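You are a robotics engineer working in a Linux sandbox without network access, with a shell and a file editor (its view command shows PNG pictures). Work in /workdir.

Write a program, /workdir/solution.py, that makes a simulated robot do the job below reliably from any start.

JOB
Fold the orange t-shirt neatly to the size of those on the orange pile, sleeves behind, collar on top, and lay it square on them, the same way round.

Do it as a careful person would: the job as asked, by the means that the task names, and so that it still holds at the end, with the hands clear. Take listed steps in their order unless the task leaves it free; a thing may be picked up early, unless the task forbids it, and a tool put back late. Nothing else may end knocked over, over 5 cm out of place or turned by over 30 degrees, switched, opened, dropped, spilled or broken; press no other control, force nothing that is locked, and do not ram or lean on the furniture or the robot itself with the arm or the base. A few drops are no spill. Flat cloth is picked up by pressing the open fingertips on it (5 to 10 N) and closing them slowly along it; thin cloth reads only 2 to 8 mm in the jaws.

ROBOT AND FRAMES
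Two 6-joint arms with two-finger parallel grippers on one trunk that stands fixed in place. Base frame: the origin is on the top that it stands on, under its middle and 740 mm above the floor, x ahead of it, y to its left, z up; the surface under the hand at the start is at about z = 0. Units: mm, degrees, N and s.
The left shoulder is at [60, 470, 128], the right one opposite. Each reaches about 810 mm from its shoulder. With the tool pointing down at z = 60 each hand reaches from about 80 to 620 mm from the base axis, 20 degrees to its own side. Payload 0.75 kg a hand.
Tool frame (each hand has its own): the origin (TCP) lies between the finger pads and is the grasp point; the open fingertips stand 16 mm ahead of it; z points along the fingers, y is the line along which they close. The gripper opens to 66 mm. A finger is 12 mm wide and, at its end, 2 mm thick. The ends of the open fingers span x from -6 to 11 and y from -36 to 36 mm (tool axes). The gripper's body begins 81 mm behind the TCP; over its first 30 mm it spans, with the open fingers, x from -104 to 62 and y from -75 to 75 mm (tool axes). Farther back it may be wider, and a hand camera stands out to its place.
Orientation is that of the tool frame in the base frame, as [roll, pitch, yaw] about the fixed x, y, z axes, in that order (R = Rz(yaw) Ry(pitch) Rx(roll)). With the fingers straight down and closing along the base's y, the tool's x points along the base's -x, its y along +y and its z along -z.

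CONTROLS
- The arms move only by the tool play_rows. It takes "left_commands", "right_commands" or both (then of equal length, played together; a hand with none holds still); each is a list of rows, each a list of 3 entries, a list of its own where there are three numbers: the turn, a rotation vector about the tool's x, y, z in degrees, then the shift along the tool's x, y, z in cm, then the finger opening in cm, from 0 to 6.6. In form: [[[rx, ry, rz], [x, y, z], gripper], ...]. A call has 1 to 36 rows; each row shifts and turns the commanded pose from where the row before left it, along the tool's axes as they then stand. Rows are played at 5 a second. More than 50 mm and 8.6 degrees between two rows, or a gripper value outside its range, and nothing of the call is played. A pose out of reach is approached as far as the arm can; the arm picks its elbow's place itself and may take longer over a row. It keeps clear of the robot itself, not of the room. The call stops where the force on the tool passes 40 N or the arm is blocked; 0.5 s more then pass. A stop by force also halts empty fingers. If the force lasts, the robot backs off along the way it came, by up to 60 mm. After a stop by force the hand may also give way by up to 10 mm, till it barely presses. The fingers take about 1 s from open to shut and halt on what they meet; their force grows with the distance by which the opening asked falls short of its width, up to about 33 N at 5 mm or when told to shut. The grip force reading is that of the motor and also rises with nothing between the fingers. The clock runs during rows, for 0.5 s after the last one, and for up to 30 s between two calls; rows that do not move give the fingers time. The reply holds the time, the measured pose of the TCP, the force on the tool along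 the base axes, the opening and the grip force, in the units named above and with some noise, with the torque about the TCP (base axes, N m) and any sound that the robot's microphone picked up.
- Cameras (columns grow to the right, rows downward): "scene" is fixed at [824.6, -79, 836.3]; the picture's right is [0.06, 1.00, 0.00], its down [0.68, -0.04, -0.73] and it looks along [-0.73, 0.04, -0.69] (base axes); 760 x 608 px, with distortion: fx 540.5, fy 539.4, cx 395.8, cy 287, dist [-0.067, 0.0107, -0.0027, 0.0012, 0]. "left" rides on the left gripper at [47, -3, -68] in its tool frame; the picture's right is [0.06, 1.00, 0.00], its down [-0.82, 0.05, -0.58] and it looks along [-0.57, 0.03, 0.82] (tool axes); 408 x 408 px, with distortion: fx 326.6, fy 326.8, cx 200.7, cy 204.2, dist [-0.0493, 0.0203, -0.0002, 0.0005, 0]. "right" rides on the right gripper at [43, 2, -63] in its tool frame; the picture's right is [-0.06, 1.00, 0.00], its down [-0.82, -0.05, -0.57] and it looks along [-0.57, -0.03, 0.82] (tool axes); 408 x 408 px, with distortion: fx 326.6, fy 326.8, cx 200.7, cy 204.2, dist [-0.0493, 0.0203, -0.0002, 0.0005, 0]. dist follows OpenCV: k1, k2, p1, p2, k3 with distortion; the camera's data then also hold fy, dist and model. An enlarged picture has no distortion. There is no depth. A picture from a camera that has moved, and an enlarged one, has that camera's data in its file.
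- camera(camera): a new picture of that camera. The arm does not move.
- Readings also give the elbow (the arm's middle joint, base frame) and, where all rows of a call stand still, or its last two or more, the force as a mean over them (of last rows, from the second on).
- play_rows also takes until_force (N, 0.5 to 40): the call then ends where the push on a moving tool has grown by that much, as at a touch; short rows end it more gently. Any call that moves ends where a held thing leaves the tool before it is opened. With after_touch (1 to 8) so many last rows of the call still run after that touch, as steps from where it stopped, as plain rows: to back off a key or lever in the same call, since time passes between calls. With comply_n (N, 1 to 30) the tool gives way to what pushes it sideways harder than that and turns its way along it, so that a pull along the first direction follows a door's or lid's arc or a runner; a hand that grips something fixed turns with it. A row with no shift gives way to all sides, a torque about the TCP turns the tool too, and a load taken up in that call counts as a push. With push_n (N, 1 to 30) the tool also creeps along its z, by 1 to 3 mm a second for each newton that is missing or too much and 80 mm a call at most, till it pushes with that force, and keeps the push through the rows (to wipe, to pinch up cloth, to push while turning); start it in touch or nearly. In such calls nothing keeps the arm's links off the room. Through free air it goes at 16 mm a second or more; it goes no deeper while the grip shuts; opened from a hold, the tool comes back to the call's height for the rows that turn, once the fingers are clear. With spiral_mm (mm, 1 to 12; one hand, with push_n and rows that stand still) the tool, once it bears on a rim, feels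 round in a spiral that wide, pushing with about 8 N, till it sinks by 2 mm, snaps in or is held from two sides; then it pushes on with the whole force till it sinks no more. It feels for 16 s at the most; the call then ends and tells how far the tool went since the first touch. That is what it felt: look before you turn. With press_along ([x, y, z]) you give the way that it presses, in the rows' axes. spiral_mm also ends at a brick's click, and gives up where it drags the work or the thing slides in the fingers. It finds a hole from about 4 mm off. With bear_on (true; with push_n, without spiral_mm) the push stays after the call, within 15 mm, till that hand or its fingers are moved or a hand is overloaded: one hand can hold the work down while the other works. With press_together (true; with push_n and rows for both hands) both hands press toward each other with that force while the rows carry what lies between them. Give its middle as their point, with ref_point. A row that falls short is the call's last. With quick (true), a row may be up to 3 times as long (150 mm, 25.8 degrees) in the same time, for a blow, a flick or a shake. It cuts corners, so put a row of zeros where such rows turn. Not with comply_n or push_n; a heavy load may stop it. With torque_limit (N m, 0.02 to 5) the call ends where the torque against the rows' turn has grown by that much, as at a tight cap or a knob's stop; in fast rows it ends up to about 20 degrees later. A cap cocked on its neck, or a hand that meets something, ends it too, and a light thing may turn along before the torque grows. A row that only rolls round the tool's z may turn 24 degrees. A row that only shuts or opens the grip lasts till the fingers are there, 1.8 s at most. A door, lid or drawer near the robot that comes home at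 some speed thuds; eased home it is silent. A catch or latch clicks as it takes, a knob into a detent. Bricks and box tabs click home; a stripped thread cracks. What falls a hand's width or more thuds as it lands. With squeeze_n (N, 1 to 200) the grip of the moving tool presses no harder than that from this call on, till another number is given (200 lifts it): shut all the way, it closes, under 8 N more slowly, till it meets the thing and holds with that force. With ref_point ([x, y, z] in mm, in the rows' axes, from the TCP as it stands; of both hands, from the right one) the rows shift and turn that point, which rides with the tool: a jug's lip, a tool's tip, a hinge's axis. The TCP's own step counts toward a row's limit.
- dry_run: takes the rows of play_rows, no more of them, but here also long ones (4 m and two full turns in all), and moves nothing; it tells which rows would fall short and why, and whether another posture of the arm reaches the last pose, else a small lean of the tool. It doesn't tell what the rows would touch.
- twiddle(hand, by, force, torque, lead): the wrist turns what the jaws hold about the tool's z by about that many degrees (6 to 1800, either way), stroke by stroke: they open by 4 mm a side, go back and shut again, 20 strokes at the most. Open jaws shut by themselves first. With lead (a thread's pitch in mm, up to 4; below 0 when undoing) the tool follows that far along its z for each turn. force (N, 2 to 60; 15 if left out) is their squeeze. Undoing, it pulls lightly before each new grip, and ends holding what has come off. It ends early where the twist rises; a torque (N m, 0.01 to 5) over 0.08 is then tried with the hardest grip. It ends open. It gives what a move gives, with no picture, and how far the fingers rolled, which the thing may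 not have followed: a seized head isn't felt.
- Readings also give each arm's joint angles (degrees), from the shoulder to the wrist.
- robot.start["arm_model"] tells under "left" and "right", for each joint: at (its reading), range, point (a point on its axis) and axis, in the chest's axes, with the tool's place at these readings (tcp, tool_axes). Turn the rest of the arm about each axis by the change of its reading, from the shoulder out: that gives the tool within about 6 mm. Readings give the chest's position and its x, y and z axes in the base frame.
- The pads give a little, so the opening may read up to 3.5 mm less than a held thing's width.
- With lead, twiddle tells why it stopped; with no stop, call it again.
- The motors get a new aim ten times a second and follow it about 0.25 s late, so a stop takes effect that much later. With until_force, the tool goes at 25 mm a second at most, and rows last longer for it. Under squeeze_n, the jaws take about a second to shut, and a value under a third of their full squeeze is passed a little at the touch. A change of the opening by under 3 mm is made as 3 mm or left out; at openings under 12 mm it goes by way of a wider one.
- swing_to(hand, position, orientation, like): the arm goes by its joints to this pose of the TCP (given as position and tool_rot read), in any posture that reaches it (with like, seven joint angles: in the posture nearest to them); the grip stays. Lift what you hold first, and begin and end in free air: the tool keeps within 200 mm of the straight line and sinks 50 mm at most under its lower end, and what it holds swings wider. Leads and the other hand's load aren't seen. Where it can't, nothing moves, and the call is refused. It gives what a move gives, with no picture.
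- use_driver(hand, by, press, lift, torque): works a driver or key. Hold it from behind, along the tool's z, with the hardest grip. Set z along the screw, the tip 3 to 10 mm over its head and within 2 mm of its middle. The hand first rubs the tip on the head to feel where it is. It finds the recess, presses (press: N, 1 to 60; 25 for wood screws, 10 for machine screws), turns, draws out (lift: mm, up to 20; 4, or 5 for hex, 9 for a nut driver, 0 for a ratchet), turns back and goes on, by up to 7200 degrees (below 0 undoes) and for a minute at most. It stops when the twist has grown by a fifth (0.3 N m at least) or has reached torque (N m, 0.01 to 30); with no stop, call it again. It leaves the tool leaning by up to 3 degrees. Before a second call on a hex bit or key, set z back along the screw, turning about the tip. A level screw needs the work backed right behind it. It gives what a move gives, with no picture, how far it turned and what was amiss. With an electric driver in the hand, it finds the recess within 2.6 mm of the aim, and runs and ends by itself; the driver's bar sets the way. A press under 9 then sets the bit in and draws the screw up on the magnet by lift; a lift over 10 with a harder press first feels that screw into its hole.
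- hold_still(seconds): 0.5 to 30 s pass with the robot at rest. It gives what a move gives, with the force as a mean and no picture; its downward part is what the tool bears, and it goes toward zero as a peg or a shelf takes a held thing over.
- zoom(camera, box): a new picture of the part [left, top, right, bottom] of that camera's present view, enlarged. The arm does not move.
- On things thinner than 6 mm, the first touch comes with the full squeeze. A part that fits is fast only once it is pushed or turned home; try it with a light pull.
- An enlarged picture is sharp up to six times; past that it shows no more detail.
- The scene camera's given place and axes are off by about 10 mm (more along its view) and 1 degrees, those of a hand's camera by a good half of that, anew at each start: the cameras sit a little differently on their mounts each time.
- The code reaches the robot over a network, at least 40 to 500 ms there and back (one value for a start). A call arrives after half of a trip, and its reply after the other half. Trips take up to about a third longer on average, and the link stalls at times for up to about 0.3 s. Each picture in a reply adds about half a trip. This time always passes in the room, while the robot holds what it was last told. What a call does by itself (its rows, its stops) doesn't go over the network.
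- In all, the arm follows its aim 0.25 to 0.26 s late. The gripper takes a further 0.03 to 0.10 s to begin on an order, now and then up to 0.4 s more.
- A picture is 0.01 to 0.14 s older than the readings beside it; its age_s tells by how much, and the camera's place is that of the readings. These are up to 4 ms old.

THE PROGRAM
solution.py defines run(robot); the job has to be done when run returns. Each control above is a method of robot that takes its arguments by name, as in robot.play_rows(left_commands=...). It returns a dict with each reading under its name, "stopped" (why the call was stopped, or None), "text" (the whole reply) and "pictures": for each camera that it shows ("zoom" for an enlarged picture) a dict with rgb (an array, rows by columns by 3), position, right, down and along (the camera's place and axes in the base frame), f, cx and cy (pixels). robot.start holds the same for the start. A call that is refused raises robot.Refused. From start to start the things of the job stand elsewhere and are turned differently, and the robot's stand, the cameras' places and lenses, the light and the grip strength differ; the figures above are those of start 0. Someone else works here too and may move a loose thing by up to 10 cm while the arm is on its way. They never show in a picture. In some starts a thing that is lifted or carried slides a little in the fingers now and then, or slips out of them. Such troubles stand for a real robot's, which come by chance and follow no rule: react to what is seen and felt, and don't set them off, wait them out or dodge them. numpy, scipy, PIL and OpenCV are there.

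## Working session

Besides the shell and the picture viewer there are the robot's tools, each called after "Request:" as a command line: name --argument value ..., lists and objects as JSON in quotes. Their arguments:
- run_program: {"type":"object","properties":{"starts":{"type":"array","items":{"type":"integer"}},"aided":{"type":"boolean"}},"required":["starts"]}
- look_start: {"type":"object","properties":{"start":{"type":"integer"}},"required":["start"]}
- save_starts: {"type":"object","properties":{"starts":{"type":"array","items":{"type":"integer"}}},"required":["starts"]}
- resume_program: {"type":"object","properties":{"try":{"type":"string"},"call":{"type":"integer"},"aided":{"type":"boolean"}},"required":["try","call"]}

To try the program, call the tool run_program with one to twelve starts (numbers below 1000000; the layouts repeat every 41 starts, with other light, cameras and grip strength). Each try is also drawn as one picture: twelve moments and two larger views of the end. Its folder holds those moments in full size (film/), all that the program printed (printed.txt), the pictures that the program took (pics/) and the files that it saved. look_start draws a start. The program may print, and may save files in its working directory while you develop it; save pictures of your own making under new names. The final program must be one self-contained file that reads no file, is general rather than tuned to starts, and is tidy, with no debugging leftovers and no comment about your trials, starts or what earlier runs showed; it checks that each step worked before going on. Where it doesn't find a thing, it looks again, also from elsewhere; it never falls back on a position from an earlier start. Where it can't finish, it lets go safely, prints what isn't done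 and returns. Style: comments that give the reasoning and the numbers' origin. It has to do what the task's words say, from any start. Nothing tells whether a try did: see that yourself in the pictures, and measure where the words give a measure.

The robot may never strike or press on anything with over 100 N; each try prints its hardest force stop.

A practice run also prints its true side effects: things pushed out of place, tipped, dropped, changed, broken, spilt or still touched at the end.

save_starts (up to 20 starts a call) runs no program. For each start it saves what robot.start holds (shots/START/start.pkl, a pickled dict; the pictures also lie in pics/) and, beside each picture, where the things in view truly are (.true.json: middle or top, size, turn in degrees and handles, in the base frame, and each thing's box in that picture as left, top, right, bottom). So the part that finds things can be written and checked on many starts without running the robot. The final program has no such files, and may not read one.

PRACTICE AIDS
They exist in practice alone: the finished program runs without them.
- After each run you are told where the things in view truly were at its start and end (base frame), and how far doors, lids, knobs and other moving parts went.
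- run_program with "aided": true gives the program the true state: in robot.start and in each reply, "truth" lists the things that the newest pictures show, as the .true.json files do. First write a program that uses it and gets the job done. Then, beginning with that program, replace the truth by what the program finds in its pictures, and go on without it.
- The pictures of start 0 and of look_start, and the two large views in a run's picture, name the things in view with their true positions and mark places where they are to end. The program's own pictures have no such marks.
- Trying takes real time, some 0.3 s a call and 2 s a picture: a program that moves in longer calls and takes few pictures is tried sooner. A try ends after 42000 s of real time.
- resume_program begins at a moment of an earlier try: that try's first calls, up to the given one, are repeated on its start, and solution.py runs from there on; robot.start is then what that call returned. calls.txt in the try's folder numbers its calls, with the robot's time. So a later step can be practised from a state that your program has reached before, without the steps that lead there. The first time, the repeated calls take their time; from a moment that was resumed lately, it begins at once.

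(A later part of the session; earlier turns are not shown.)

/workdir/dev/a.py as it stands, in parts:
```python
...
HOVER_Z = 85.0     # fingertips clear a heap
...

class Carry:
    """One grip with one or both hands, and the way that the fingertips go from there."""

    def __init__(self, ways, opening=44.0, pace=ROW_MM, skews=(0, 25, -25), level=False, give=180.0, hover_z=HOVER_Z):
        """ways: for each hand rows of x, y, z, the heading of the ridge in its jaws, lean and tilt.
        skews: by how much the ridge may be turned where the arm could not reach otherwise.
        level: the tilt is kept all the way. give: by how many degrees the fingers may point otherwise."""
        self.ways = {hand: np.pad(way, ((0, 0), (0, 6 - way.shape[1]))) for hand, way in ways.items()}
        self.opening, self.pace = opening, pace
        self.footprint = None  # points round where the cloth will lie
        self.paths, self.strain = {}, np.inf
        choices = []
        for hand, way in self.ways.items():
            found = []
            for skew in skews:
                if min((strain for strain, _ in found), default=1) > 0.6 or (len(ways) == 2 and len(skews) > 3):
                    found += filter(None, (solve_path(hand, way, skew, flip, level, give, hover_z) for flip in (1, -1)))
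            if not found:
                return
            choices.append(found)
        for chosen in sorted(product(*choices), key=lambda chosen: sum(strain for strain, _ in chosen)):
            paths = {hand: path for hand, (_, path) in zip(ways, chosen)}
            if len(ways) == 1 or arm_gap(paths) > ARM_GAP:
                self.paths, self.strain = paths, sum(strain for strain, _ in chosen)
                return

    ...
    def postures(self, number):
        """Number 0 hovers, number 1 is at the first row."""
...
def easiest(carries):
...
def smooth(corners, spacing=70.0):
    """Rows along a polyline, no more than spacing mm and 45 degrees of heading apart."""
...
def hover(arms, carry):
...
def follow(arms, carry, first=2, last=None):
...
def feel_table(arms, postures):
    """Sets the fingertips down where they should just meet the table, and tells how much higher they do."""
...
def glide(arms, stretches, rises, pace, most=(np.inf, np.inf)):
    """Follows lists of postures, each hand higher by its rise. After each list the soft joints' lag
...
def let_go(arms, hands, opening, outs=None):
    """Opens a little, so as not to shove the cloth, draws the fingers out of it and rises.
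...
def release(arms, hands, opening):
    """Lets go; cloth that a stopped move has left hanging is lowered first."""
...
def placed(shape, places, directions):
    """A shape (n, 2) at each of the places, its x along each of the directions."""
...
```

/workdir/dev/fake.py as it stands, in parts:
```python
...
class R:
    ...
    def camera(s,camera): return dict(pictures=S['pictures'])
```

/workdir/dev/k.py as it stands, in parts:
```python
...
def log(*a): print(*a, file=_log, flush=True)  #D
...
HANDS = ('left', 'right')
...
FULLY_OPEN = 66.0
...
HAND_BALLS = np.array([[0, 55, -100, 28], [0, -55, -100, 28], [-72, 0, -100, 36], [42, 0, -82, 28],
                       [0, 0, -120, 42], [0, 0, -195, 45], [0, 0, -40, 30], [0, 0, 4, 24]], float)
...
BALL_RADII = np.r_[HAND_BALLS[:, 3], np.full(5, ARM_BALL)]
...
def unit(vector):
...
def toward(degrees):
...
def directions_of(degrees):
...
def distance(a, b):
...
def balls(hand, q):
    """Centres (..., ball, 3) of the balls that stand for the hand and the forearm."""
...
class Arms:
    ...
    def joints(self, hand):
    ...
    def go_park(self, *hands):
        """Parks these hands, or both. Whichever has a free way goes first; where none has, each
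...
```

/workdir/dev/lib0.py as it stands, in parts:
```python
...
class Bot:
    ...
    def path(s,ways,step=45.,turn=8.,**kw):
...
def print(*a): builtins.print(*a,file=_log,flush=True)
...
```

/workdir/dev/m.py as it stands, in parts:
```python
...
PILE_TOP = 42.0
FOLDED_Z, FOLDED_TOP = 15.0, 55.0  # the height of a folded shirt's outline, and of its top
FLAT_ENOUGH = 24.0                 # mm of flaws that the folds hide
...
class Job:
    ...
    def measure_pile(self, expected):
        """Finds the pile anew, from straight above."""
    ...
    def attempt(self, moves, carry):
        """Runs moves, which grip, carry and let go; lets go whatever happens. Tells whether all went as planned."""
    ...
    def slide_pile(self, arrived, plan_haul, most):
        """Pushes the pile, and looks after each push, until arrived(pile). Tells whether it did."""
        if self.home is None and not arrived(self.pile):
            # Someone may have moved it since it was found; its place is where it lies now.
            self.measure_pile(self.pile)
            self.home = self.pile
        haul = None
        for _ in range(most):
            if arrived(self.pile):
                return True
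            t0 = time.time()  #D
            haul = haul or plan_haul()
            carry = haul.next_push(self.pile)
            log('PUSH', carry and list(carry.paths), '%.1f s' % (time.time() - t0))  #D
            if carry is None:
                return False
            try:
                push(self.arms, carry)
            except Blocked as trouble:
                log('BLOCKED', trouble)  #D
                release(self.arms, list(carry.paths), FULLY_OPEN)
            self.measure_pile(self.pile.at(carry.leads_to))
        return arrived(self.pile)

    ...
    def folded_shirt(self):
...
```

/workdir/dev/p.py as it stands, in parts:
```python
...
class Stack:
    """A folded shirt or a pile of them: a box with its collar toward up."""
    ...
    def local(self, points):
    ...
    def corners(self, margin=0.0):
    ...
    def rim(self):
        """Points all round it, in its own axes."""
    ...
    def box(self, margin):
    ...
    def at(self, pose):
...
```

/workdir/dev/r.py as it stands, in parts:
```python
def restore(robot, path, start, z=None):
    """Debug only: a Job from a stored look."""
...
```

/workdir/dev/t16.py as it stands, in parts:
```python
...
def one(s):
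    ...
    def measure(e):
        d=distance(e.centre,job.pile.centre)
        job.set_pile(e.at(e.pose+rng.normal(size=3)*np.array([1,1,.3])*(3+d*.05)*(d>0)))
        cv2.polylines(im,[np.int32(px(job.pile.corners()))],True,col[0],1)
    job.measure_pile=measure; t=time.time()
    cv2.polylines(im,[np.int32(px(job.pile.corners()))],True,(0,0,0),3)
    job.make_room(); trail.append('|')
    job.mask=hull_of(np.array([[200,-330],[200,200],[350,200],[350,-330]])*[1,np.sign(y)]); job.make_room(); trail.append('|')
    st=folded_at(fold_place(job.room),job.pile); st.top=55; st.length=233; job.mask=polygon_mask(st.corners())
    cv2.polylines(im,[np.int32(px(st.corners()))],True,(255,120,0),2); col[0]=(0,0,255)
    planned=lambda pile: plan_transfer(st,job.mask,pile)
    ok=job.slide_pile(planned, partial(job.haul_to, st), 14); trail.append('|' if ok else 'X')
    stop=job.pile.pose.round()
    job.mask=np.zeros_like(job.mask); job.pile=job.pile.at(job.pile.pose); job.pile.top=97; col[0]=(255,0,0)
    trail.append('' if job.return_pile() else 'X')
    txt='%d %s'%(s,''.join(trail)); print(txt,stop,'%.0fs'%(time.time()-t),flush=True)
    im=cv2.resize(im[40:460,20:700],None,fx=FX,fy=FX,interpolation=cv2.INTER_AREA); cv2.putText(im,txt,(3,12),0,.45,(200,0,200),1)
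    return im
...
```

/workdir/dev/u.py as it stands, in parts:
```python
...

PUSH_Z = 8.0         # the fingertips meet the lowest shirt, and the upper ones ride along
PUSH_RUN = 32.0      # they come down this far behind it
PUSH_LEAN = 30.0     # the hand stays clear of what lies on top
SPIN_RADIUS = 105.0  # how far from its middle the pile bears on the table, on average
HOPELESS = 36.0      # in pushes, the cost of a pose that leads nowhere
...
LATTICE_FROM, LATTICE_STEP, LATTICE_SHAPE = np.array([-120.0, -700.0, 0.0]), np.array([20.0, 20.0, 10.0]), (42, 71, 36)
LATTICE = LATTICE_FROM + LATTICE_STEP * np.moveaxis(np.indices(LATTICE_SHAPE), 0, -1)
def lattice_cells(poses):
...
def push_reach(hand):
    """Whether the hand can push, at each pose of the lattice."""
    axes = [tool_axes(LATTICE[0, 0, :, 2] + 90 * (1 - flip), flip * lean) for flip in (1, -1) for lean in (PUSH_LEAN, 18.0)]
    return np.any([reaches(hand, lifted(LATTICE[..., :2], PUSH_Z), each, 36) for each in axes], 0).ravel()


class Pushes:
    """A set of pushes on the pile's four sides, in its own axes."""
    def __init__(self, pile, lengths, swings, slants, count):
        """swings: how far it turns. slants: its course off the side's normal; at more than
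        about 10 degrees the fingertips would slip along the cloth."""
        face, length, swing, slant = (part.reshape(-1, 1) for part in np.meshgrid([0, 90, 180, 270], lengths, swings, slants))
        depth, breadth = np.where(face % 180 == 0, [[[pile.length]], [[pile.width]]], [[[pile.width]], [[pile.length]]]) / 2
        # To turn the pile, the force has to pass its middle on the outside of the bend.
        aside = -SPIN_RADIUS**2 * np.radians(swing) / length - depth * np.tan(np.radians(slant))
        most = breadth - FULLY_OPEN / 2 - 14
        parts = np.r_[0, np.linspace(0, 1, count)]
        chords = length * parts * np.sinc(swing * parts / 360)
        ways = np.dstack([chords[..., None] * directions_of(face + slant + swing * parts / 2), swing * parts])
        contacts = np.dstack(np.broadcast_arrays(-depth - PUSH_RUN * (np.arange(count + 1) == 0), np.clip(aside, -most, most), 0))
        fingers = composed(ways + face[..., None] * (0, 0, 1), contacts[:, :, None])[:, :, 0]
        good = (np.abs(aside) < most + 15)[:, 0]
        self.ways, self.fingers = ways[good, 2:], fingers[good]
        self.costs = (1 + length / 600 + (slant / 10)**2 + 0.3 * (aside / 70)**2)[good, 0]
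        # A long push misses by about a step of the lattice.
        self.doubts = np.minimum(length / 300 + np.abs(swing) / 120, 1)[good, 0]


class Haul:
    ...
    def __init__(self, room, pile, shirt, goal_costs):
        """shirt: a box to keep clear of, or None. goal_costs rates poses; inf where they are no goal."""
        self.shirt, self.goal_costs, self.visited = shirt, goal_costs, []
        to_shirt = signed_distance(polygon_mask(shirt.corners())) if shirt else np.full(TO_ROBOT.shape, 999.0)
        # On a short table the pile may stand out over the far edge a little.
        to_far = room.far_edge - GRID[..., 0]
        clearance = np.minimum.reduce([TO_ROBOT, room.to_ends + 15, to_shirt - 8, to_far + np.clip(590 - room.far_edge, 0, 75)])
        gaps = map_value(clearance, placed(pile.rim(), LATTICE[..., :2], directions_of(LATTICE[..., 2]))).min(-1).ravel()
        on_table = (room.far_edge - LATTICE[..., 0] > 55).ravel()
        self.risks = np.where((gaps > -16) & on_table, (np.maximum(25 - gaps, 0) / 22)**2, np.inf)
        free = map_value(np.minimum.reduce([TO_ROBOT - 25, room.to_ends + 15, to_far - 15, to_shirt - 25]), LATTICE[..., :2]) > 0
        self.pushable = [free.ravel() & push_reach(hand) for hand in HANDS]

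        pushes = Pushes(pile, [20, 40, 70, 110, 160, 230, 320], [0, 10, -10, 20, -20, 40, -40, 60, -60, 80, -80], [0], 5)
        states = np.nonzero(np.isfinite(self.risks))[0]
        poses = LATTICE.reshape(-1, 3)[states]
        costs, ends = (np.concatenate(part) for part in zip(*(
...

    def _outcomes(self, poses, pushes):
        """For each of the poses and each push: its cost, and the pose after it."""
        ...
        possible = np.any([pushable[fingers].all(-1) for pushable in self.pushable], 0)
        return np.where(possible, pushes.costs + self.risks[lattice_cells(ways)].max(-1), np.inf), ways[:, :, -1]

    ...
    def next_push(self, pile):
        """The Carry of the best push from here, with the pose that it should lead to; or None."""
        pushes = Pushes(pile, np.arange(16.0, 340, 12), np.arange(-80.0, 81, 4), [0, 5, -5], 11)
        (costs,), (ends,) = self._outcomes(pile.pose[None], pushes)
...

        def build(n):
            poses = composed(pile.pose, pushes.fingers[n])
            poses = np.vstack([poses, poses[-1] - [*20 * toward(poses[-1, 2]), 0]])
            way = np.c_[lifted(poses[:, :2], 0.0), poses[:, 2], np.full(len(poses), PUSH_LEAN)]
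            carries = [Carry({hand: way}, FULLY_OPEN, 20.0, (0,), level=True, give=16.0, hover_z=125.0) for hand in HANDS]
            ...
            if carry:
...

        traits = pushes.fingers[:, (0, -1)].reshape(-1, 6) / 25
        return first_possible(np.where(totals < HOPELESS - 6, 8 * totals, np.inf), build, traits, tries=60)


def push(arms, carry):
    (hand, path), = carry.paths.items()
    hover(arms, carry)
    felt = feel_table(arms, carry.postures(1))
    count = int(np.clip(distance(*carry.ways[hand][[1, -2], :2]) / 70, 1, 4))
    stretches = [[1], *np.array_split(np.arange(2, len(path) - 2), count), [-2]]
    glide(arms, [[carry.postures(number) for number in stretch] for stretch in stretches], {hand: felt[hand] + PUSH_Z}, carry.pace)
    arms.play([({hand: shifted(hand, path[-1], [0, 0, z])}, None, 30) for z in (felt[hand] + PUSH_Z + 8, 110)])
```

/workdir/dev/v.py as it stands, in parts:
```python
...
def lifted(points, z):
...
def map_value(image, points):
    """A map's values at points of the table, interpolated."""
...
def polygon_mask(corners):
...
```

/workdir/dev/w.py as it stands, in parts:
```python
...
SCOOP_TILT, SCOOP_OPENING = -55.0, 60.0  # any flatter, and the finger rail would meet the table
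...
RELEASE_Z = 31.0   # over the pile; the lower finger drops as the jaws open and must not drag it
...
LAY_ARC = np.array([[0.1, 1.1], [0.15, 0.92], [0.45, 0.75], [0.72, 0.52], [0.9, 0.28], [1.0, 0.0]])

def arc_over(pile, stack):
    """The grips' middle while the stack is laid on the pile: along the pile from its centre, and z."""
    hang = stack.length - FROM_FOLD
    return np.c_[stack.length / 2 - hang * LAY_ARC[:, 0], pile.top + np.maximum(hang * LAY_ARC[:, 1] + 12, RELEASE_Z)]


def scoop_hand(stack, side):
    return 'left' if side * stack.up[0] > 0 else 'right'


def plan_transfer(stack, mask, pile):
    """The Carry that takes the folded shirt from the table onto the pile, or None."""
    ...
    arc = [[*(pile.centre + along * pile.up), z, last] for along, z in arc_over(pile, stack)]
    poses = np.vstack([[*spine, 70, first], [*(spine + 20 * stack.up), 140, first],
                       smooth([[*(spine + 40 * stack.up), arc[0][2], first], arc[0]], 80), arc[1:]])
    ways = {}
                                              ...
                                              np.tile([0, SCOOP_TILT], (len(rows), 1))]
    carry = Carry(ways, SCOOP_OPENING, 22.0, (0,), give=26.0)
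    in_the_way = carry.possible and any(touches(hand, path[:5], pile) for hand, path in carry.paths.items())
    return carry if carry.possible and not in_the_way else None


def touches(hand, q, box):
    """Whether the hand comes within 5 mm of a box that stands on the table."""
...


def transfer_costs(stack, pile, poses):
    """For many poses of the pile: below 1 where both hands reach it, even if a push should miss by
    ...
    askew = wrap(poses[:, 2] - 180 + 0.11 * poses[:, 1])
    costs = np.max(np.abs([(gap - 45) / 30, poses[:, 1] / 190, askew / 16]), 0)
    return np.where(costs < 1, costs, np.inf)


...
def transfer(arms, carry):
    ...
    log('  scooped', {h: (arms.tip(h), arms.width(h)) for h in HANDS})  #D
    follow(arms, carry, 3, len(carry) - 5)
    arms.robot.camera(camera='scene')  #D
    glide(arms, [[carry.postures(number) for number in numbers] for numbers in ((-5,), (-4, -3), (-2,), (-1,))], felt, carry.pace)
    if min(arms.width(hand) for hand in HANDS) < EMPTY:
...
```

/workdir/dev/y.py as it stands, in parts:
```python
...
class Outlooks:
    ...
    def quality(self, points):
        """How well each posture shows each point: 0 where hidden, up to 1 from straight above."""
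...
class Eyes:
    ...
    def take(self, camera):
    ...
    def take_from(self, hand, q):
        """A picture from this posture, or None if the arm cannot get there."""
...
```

View /tmp/a.png

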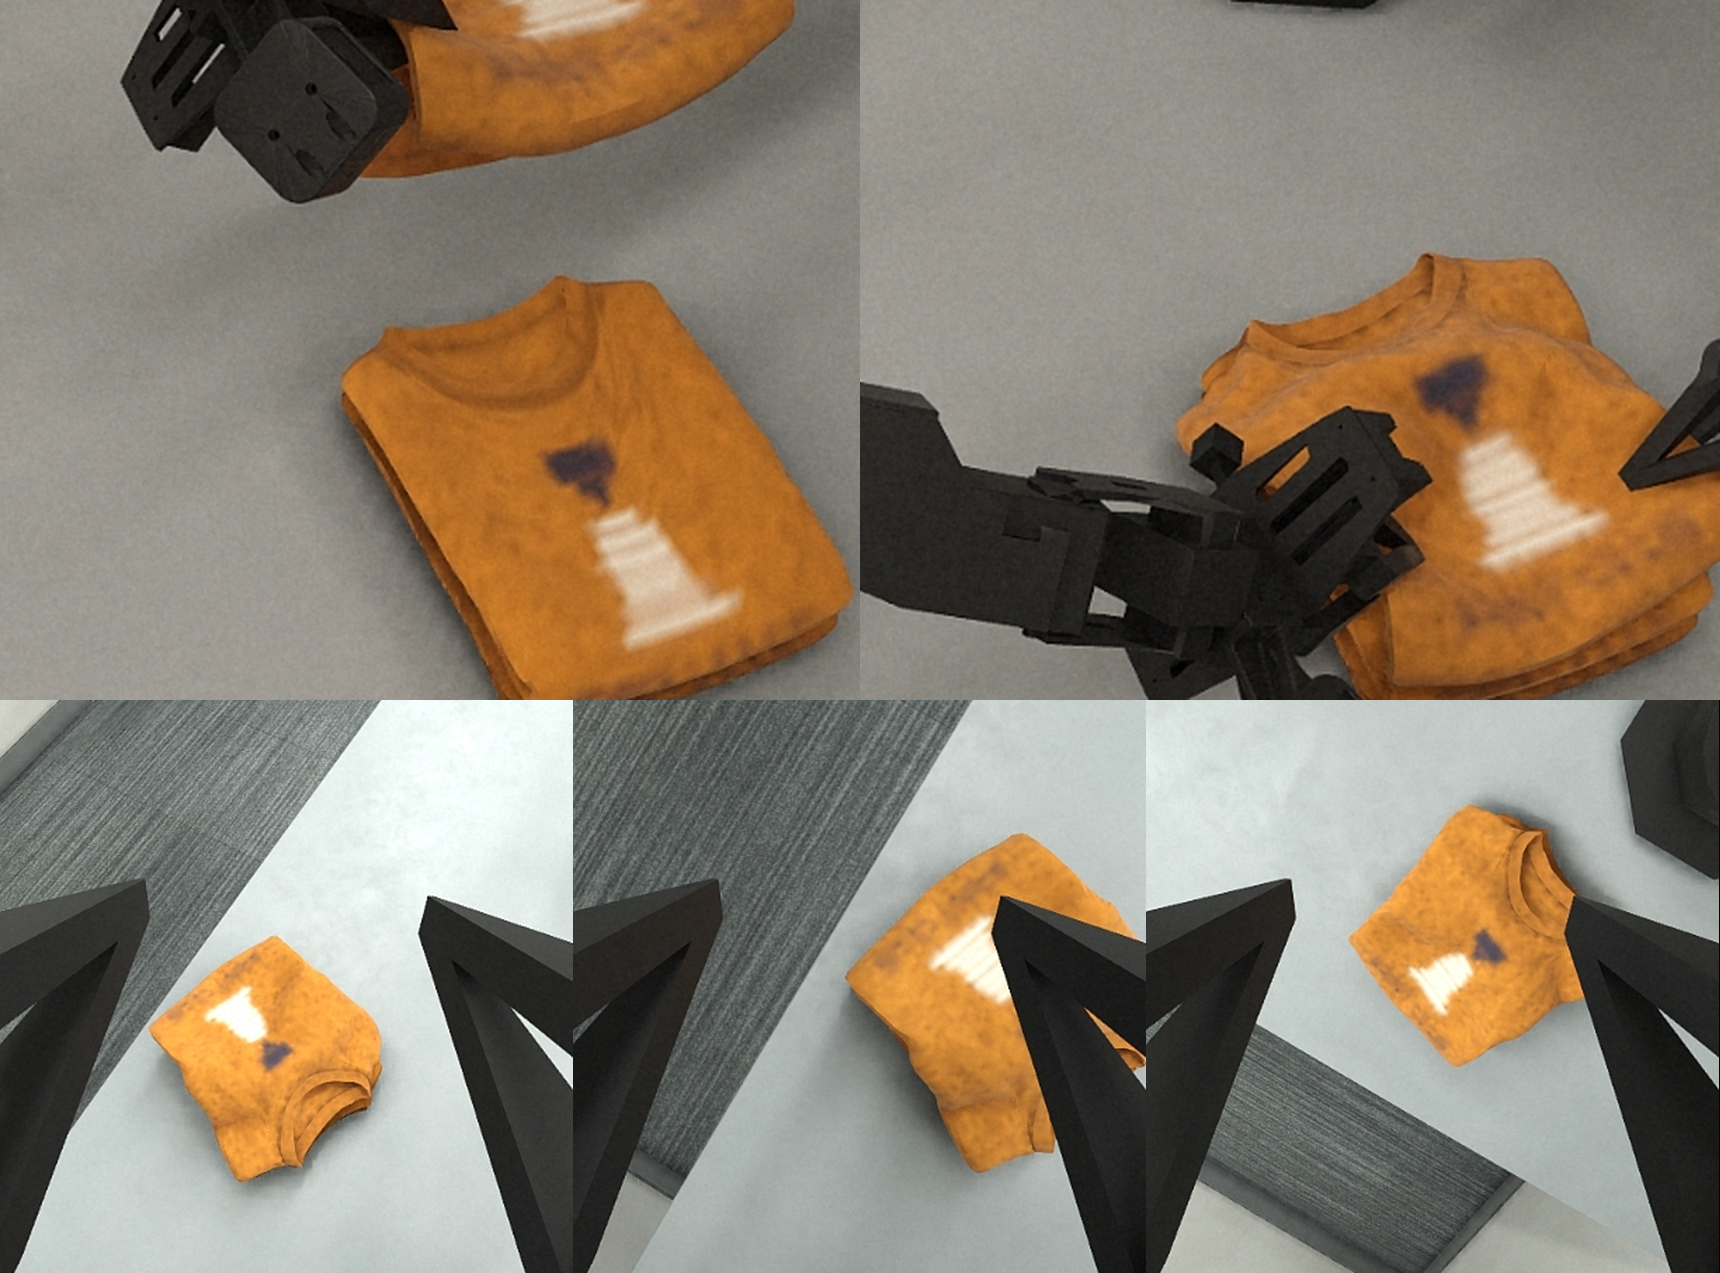

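```bash
cd /workdir/dev; cat > ed.py <<'E'
def sub(f,a,b,n=1):
    s=open(f).read(); assert s.count(a)>=1,(f,a); open(f,'w').write(s.replace(a,b) if n==0 else s.replace(a,b,n))
def span(f,a,b,new):
    s=open(f).read(); i=s.index(a); j=s.index(b,i) if b else len(s); open(f,'w').write(s[:i]+new+s[j:])
E
python - <<'E'
from ed import *
sub('a.py','''give=180.0, hover_z=HOVER_Z):''','''give=180.0, hover_z=HOVER_Z,
                 boxes=()):''')
sub('a.py','''        level: the tilt is kept all the way. give: by how many degrees the fingers may point otherwise."""''','''        level: the tilt is kept all the way. give: by how many degrees the fingers may point otherwise.
        boxes: things to keep clear of, each as the arguments of touches after the postures."""''')
sub('a.py','''            if not found:
                return
''','''            found = [(strain, path) for strain, path in found if not any(touches(hand, path, *box) for box in boxes)]
            if not found:
                return
''')
sub('a.py','''class Carry:''','''def touches(hand, path, box, postures=slice(None), parts=slice(None)):
    """Whether these parts of the arm come within 5 mm of a box on the table, in these postures of the path."""
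    centres = balls(hand, path[postures])[..., parts, :]
    beyond = np.concatenate([np.abs(box.local(centres[..., :2])) - (box.length / 2, box.width / 2),
                             centres[..., 2:] - box.top], -1)
    return (distance(np.maximum(beyond, 0), 0) < BALL_RADII[parts] + 5).any()


class Carry:''')
span('w.py','def touches','def transfer_costs','')
sub('w.py','''    carry = Carry(ways, SCOOP_OPENING, 22.0, (0,), give=26.0)
    in_the_way = carry.possible and any(touches(hand, path[:5], pile) for hand, path in carry.paths.items())
    return carry if carry.possible and not in_the_way else None
''','''    return easiest([Carry(ways, SCOOP_OPENING, 22.0, (0,), give=20.0, boxes=[(pile, slice(5))])])
''')
span('u.py','PUSH_Z =','SPIN_RADIUS','''PUSH_Z = 1.5         # any higher, and the fingertips would slip in between the shirts
PUSH_RUN = 32.0      # they come down this far behind the pile
PUSH_LEANS = (16.0, 24.0, 32.0)  # the least lean keeps the tips down best; more keeps the hand off the top shirt
''')
sub('u.py','for lean in (PUSH_LEAN, 18.0)]','for lean in PUSH_LEANS[::2]]')
sub('u.py','most = breadth - FULLY_OPEN / 2 - 14','most = breadth - FULLY_OPEN / 2 - 18')
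sub('u.py','''        gaps = map_value(clearance, placed(pile.rim(), LATTICE[..., :2], directions_of(LATTICE[..., 2]))).min(-1).ravel()
''','''        gaps = np.ravel([map_value(clearance, placed(pile.rim(), part[..., :2], directions_of(part[..., 2]))).min(-1)
                         for part in LATTICE])
''')
span('u.py','        pushes = Pushes(pile, [20,','    def _outcomes','''        pushes = Pushes(pile, [20, 40, 70, 110, 160, 220], [0, 10, -10, 20, -20, 40, -40, 60, -60], [0], 5)
        states = np.nonzero(np.isfinite(self.risks))[0]
        poses = LATTICE.reshape(-1, 3)
        moves = []
        for chunk in np.array_split(states, 1 + len(states) // 200):
            costs, ends = self._outcomes(poses[chunk], pushes)
            moves.append((chunk, np.float32(costs), np.int32(lattice_cells(ends))))
        goals = goal_costs(poses[states])
        self.further, values = np.full((2, len(self.risks)), HOPELESS, np.float32)
        for _ in range(24):
            values[states] = np.minimum(goals, self.further[states])
            self.blurred = ndimage.gaussian_filter(values.reshape(LATTICE_SHAPE), (0.8, 0.8, 0.5), mode='wrap').ravel()
            at_risk = self.blurred - values
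            for chunk, costs, ends in moves:
                self.further[chunk] = (costs + values[ends] + pushes.doubts * at_risk[ends]).min(1, initial=HOPELESS)

''')
sub('u.py','np.arange(16.0, 340, 12), np.arange(-80.0, 81, 4)','np.arange(16.0, 235, 12), np.arange(-60.0, 61, 4)')
span('u.py','            way = np.c_[lifted(poses','        traits =','''            # The fingers are to touch the pile, the rest of the hand is not.
            boxes = [(pile, 2, slice(len(HAND_BALLS) - 2))] + [(self.shirt,)] * bool(self.shirt)
            for lean in PUSH_LEANS:
                way = np.c_[lifted(poses[:, :2], 0.0), poses[:, 2], np.full(len(poses), lean)]
                if carry := easiest(Carry({hand: way}, FULLY_OPEN, 20.0, (0,), level=True, give=9.0, hover_z=125.0, boxes=boxes)
                                    for hand in HANDS):
                    carry.leads_to = ends[n]
                    log('  push to', ends[n], 'total %.1f' % totals[n], 'lean', lean)  #D
                    return carry
            return None

''')
span('u.py','def push(arms',None,'''def push(arms, carry):
    (hand, path), = carry.paths.items()
    hover(arms, carry)
    felt = feel_table(arms, carry.postures(1))
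    count = np.clip(distance(*carry.ways[hand][[2, -2], :2]) // 45, 1, 5)
    stretches = [[1, 2], *np.array_split(np.arange(3, len(path) - 1), int(count))]
    glide(arms, [[carry.postures(number) for number in stretch] for stretch in stretches],
          {hand: felt[hand] + PUSH_Z}, carry.pace, most=(32, 9))
    let_go(arms, [hand], FULLY_OPEN, {hand: np.r_[-24 * toward(carry.ways[hand][-1, 3]), 12]})
''')
sub('u.py',"            poses = np.vstack([poses, poses[-1] - [*20 * toward(poses[-1, 2]), 0]])\n","")
sub('u.py',"[[2, -2], :2]","[[2, -1], :2]")
sub('u.py',"np.arange(3, len(path) - 1)","np.arange(3, len(path))")
sub('m.py','''                release(self.arms, list(carry.paths), FULLY_OPEN)''','''                let_go(self.arms, list(carry.paths), FULLY_OPEN)''')
sub('m.py','FOLDED_Z, FOLDED_TOP = 15.0, 55.0','FOLDED_Z, FOLDED_TOP = 15.0, 36.0')
span('w.py','    costs = np.max(np.abs([(gap','    return np.where','    costs = np.max(np.abs([(gap - 42) / 28, poses[:, 1] / 110, askew / 14]), 0)\n')
E
sed -i 's/job.pile.top=97/job.pile.top=78/; s/st.top=55/st.top=36/' t16.py
export OMP_NUM_THREADS=1; /usr/bin/time -v python t16.py 0 1 2 5 9 12 27 35 2>&1 | grep -v "^\s[A-LN-Z]"; grep -n "t=549.5\|t=645.6" ../runs/031_start2/log.txt | cut -c1-50; grep -n " 549\.\| 55[0-9]\.\| 54[5-9]\." ../runs/031_start2/calls.txt
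```

```text
bash: line 546: /usr/bin/time: No such file or directory
250:  play t=549.5 rows 1 sim 0.9 real 1 l tip [ 6
312:  play t=645.6 rows 1 sim 0.8 real 1 l tip [56
247:247 545.9 s play_rows
248:248 546.8 s play_rows
249:249 546.9 s camera
250:250 548.6 s play_rows
251:251 549.5 s play_rows
252:252 549.6 s camera
253:253 552.8 s play_rows
254:254 556.9 s play_rows
255:255 557.8 s play_rows
256:256 558.0 s camera
257:257 559.5 s play_rows
```

```bash
cd /workdir/dev; export OMP_NUM_THREADS=1; sed -i "s/print(txt,stop,/import resource; print(txt,stop,resource.getrusage(0).ru_maxrss\/\/1024,'MB',/" t16.py; python t16.py 0 1 2 5 9 12 27 35 2>&1 | tail -20
```

```text
1 ||lll|rll [ 437.  107. -179.] 162 MB 8s
0 rrrr||rrrr|rrlllrrr [ 473.  -82. -177.] 163 MB 15s
2 l||lll|lrrl [438. 111. 178.] 177 MB 12s
9 ||l|l [421. 218. 173.] 191 MB 7s
5 ll||ll|lrrr [461.  22. 175.] 175 MB 12s
12 rrrr||rr|lrlrr [ 483.  -56. -175.] 208 MB 14s
27 rlrr||rr|lrrlll [ 435.  -60. -178.] 193 MB 15s
35 rlr||rr|rrlll [ 485.  -50. -176.] 220 MB 15s
```

```bash
cd /workdir/dev; cp w.py old/w_v031b.py; python - <<'E'
from ed import *
span('w.py','def arc_over','def scoop_hand','''def arc_over(pile, stack):
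    """The grips' middle while the stack is laid on the pile: along the pile from its centre, and z."""
    if FROM_FOLD < 100:
        hang = stack.length - FROM_FOLD
        return np.c_[stack.length / 2 - hang * LAY_ARC[:, 0], pile.top + np.maximum(hang * LAY_ARC[:, 1] + 12, RELEASE_Z)]
    return np.c_[FROM_FOLD * LAY_ARC[:, 0] - stack.length / 2, pile.top + np.maximum(FROM_FOLD * LAY_ARC[:, 1] + 12, RELEASE_Z)]


''')
sub('w.py','''    poses = np.vstack([[*spine, 70, first], [*(spine + 20 * stack.up), 140, first],
                       smooth([[*(spine + 40 * stack.up), arc[0][2], first], arc[0]], 80), arc[1:]])''','''    back = stack.up * (1 if FROM_FOLD < 100 else -1)
    poses = np.vstack([[*spine, 70, first], [*(spine + 20 * back), 140, first],
                       smooth([[*(spine + 40 * back), arc[0][2], first], arc[0]], 80), arc[1:]])''')
sub('w.py','''    follow(arms, carry, 3, len(carry) - 5)
    arms.robot.camera(camera='scene')  #D
''','''    peek(arms)  #D
    follow(arms, carry, 3, 5); peek(arms)  #D
    follow(arms, carry, 5, 6); peek(arms)  #D
    follow(arms, carry, 6, len(carry) - 5)
    peek(arms)  #D
''')
sub('w.py','''    arms.robot.camera(camera='scene')  #D
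    let_go''','''    peek(arms)  #D
    let_go''')
open('w.py','a').write('''

def peek(arms):  #D
    if globals().get('PEEK'): [arms.robot.camera(camera=c) for c in ('scene', 'left')]  #D
''')
E
cat > e22.py <<'E'


PEEK = True
def run(robot):
    global FROM_FOLD, SCOOP_DEPTH
    FROM_FOLD, SCOOP_DEPTH = 148.0, 36.0
    job = restore(robot, '/workdir/runs/031_start2/look11.pkl', 2)
    job.pile = job.pile.at(job.pile.pose)
    stack = job.folded_shirt()
    def planned(pile):
        return abs(pile.centre[1]) < 130 and plan_transfer(stack, job.mask, pile)
    job.slide_pile(planned, partial(job.haul_to, stack), most=8)
    job.tag = 'transfer'
    job.attempt(transfer, planned(job.pile))
    job.mask = np.zeros_like(job.mask)
    job.pile = job.pile.at(job.pile.pose); job.pile.top += FOLDED_TOP
    job.measure_pile(job.pile)
    job.arms.go_park()
    job.eyes.take('scene')
    side_views(job)


def side_views(job):
    for hand in HANDS:
        o = job.eyes.outlooks[hand]
        c = lifted(job.pile.centre, 60.0)
        rays = unit(c - o.places)
        score = o.quality(lifted(job.pile.corners(), 60.0)).min(1) > 0
        cost = np.where(score, -rays[:, 2] + distance(o.places, c) / 1500, 9)
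        job.eyes.take_from(hand, o.joints[cost.argmin()])
        job.arms.go_park(hand)
E
cat > /tmp/t.py <<'E'
exec(open('/workdir/dev/d.py').read())
FROM_FOLD, SCOOP_DEPTH = 148.0, 36.0
st=Stack(np.array([185.,0]),toward(180),185,232,36); m=polygon_mask(st.corners())
for x in (430,460,490,520):
    print(x,[ ''.join('%5s'%('%.2f'%c.strain if (c:=plan_transfer(st,m,Stack(np.array([x,y]),toward(180-.11*y+a),180,222,42))) else '-') for a in (-12,0,12)) for y in (0,60,120,180)])
E
python /tmp/t.py
```

```text
430 [' 0.09 0.09 0.09', ' 0.09 0.09 0.10', ' 0.10 0.09 0.10', ' 0.13 0.09 0.10']
460 [' 0.10 0.09 0.10', ' 0.10 0.09 0.10', ' 0.10 0.10    -', ' 0.12 0.10    -']
490 ['    - 0.10    -', '    - 0.10    -', '    - 0.10    -', '    -    -    -']
520 ['    - 0.10    -', '    -    -    -', '    -    -    -', '    -    -    -']
```

```bash
cd /workdir/dev; ./build.sh k.py v.py c.py y.py p.py s.py a.py g.py f.py u.py w.py m.py r.py e22.py
```

```text
2224 ../solution.py
```

Request:
resume_program --try "031_start2" --call 251 --aided true

```text
start 2: the program ran to its end; ended at 723 s after 91 calls; force stops 0; side effects: club pile was pushed out of place; picture: runs/033_start2/film.png
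truly, at the start (base frame, mm): orange t-shirt middle [366.0, -32.0, 28.0], its own corners (two of the hem, then the upper outer ends) [[424.0, -62.0, 2.0], [413.0, 29.0, 2.0], [388.0, 62.0, 1.0], [393.0, -121.0, 1.0]], the middle of its top edge [272.0, 7.0, 2.0], 20% lying open; folded orange t-shirt middle [310.0, 346.0, 31.0], turned 61.0 degrees; folded orange t-shirt middle [317.0, 348.0, 10.0], turned 59.0 degrees
truly, at the end (base frame, mm): orange t-shirt middle [453.0, 27.0, 59.0], its own corners (two of the hem, then the upper outer ends) [[401.0, 15.0, 59.0], [407.0, 26.0, 50.0], [414.0, 88.0, 59.0], [412.0, -26.0, 53.0]], the middle of its top edge [349.0, 46.0, 43.0], 28% lying open
```

```bash
cd /workdir/dev; export OMP_NUM_THREADS=1; python pushes.py 033; grep -v "w 6[56].[0-9]/0$" ../runs/033_start2/log.txt | cut -c1-200 | tail -42; ls ../runs/033_start2/pics/*.png | xargs -n1 basename | tr '\n' ' '
```

```text
start2
  l  323, 391, 160 L 147 sw  20 face   90 felt  3 | err along   10 left    1 ang    3 | seen-true -5,0,-1 -5,1,2 
  l  295, 236,-178 L 124 sw   8 face -180 felt  3 | err along    8 left   -4 ang    1 | seen-true -4,0,1 
  l  427, 247,-168 L 207 sw -16 face   90 felt  3 | err along    7 left    1 ang    1 | seen-true  
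  felt {'left': np.float64(3.2847998417063984)}
LOOK 1 pile 2 t 581.6 01:20 [([183.0, 1.0, 14.0], 36.0, 0.29)]
  seen [ 295.3  236.4 -177.6] 178 x 220 expected [296.  246.5 179.6]
pile [ 295.3  236.4 -177.6] 177 x 224 edge 586.0 [array([ 300.,  236., -177.]), array([ 300.,  235., -180.])]
  push to [ 418.5  250.3 -169.6] total 8.1 lean 16.0
PUSH ['left'] 0.0 s
  felt {'left': np.float64(2.9019742274645477)}
LOOK 2 pile 1 t 610.6 01:20 [([183.0, 1.0, 14.0], 36.0, 0.29)]
  seen [ 426.6  247.3 -168.3] 177 x 219 expected [ 418.5  250.3 -169.6]
pile [ 426.6  247.3 -168.3] 177 x 224 edge 586.0 [array([ 431.,  247., -169.])]
  push to [ 440.1   40.4 -184.3] total 6.8 lean 16.0
PUSH ['left'] 0.0 s
  felt {'left': np.float64(3.312965819232474)}
LOOK 3 pile 1 t 636.7 01:20 [([183.0, 1.0, 14.0], 36.0, 0.29)]
  seen [441.6  33.3 176.8] 186 x 218 expected [440.1  40.4 175.7]
pile [441.6  33.3 176.8] 177 x 224 edge 586.0 []
CARRY transfer 0.10 {'right': (array([ 140.1,  -98.3,   25.4, -179.9]), array([ 410. ,  -11.2,   73. , -183.2])), 'left': (array([ 139.8,  103.2,   25.4, -359.9]), array([ 415.1,   80.1,   73. , -363.
  play t=641.6 rows 19 sim 4.9 real 3 r tip [141.9 -99.  117.1] err [ 1.7 -0.9  6.6] F [0.9 0.4 2. ] w 59.5/0
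  play t=646.0 rows 18 sim 4.4 real 3 l tip [142.7 101.1 110.3] err [ 2.5 -1.9 -0.4] F [ 3.3 -4.9 -1. ] w 59.8/0
  play t=647.5 rows 4 sim 1.5 real 1 l tip [140.4 100.3  52.5] err [ 0.8 -2.9  4.9] F [-0.4 -0.9  3.1] w 59.8/0 r tip [142.  -97.6  53.6] err [1.8 0.6 6.2] F [0.4 1.7 2.4] w 59.5/0
  play t=649.0 rows 4 sim 1.5 real 1 l tip [142.1 103.2  27.7] err [ 2.7 -2.8  8.3] F [-1.4  6.9 12.8] w 59.5/0 r tip [141.8 -97.5  26.9] err [3.4 1.2 9. ] F [-0.4 -7.4 12.6] w 59.2/0
  felt {'right': np.float64(1.4898831316088739), 'left': np.float64(2.2832524460601498)}
  play t=650.1 rows 2 sim 1.1 real 1 l tip [141.3 105.9  27.6] err [ 1.2  2.8 -4. ] F [ 0.4 -0.1 -6.7] w 59.8/0 r tip [ 139.7 -101.3   28.1] err [-0.5 -2.9 -2.5] F [-0.8  0.7 -4.9] w 59.5/0
  play t=651.2 rows 2 sim 1.1 real 1 l tip [141.6  91.7  35.4] err [2.3 1.9 2. ] F [-0.6  3.8  1.3] w 59.8/0 r tip [141.9 -89.   33.3] err [ 1.5 -4.2  1.9] F [-1.  -4.7  1.8] w 59.5/0
  play t=652.3 rows 2 sim 1.1 real 6 l tip [140.6  79.7  30.8] err [2.3 2.1 1.9] F [-0.9  3.6  2.1] w 59.8/0 r tip [141.2 -75.5  29.7] err [ 1.6 -4.1  1.9] F [-1.  -4.7  1.6] w 59.5/0
  play t=653.4 rows 2 sim 1.1 real 16 l tip [139.7  67.8  30.1] err [1.7 2.5 2.1] F [-0.2  3.9  3.1] w 59.8/0 r tip [140.6 -63.4  29.1] err [ 1.6 -4.7  1.9] F [-0.9 -4.9  1.9] w 59.5/0
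  play t=654.5 rows 2 sim 1.1 real 16 l tip [140.2  55.3  28.5] err [2.  2.3 0.9] F [0.2 5.1 2.1] w 59.8/0 r tip [140.2 -51.1  28.6] err [ 1.5 -5.   1.6] F [ 0.4 -4.6  2.6] w 59.5/0
  play t=655.5 rows 2 sim 1.0 real 17 l tip [140.1  44.2  29.8] err [2.2 3.2 1.3] F [-1.1  5.   1.7] w 59.8/0 r tip [141.2 -37.7  28.9] err [ 2.5 -4.   1.7] F [-0.8 -5.9  1.8] w 59.5/0
  play t=657.2 rows 1 sim 1.7 real 34 l tip [139.4  43.   29.9] err [1.6 2.  1.5] F [-1.4  2.6  1.5] w 7.5/33 r tip [140.7 -36.9  28.1] err [ 2.1 -3.2  0.8] F [ 0.2 -4.4  1. ] w 9.9/33
  scooped {'left': (array([139.4,  43. ,  29.9]), 7.5), 'right': (array([140.7, -36.9,  28.1]), 9.9)}
  play t=659.6 rows 6 sim 2.4 real 46 l tip [156.7  50.8 130.7] err [-3.1  2.7 -9.4] F [ 0.1 -1.4 -3.6] w 7.5/33 r tip [156.5 -47.5 132.1] err [-3.4 -4.  -7.7] F [-0.6  0.2 -3. ] w 9.9/33
  play t=661.9 rows 5 sim 2.3 real 37 l tip [175.8  49.3 207.4] err [-4.   0.8 -9.1] F [-0.3  0.5 -3.8] w 7.5/33 r tip [176.5 -45.8 207.2] err [-3.4 -2.4 -9.4] F [-1.5  0.6 -5. ] w 9.9/33
  play t=667.2 rows 20 sim 5.3 real 102 l tip [546.   73.1 215.4] err [-1.9  0.5 -1.7] F [-11.4   4.4  -3. ] w 7.5/33 r tip [538.4 -16.5 216.8] err [-4.5  2.2  0.1] F [-12.4  -6.4  -3. ] w 9.9/33
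  play t=668.9 rows 2 sim 1.7 real 26 l tip [544.4  74.9 180.7] err [  3.9   1.7 -13.9] F [14.  -6.4  0.5] w 7.5/33 r tip [532.6 -16.9 192.8] err [-2.9  1.4 -0.8] F [-12.   -5.7  -2.8] w 9.9/33
  play t=670.8 rows 6 sim 1.9 real 43 l tip [456.8  77.  133.7] err [ 2.4  0.1 -8.2] F [ 7.4 -5.1 -1.5] w 7.5/32 r tip [455.  -14.5 124.4] err [ 2.2 -0.2 -9.1] F [ 8.8  5.7 -2.1] w 9.9/33
  play t=672.1 rows 3 sim 1.3 real 32 l tip [429.1  78.9  98.6] err [ 1.4  0.2 -7.3] F [ 7.4 -3.7 -2.5] w 7.5/33 r tip [426.9 -13.8  97.2] err [ 2.5 -1.5 -7.2] F [ 7.7  5.6 -2.6] w 9.9/33
  play t=673.2 rows 2 sim 1.1 real 27 l tip [414.5  80.4  76.8] err [ 1.   0.8 -6. ] F [ 7.5 -3.7 -2.8] w 7.5/33 r tip [411.8 -12.2  78.3] err [ 3.2 -1.6 -3.4] F [ 6.3  4.3 -1.5] w 9.9/33
  play t=674.8 rows 1 sim 1.6 real 24 l tip [412.9  80.7  76.7] err [-0.5  1.  -6.1] F [ 2.7 -0.5 -2.4] w 30.3/0 r tip [411.6 -12.2  77.9] err [ 2.9 -1.6 -3.9] F [ 6.6  4.2 -1.4] w 29.9/0
  play t=676.9 rows 7 sim 2.1 real 32 l tip [412.9 134.2 153.6] err [ -3.5  -0.3 -10.3] F [ 0.2 -0.5 -4.3] w 30.3/0 r tip [403.4 -66.2 152.4] err [ -2.1  -0.5 -10.3] F [-0.8 -0.7 -4.3] w 29.9/0
LOOK 4 pile 2 t 691.8 01:29 [([453.0, 27.0, 59.0], 85.0, 0.28)]
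  seen [439.7  32.  176.7] 204 x 226 expected [441.6  33.3 176.8]
pile [439.7  32.  176.7] 177 x 224 edge 586.0 [array([445.,  31., 177.]), array([442.,  36., 177.])]
305_left.png 308_left.png 321_left.png 336_left.png 349_scene.png 350_left.png 352_scene.png 353_left.png 355_scene.png 356_left.png 358_scene.png 359_left.png 364_scene.png 365_left.png 372_left.png 375_right.png 378_scene.png 381_left.png 385_right.png 
```

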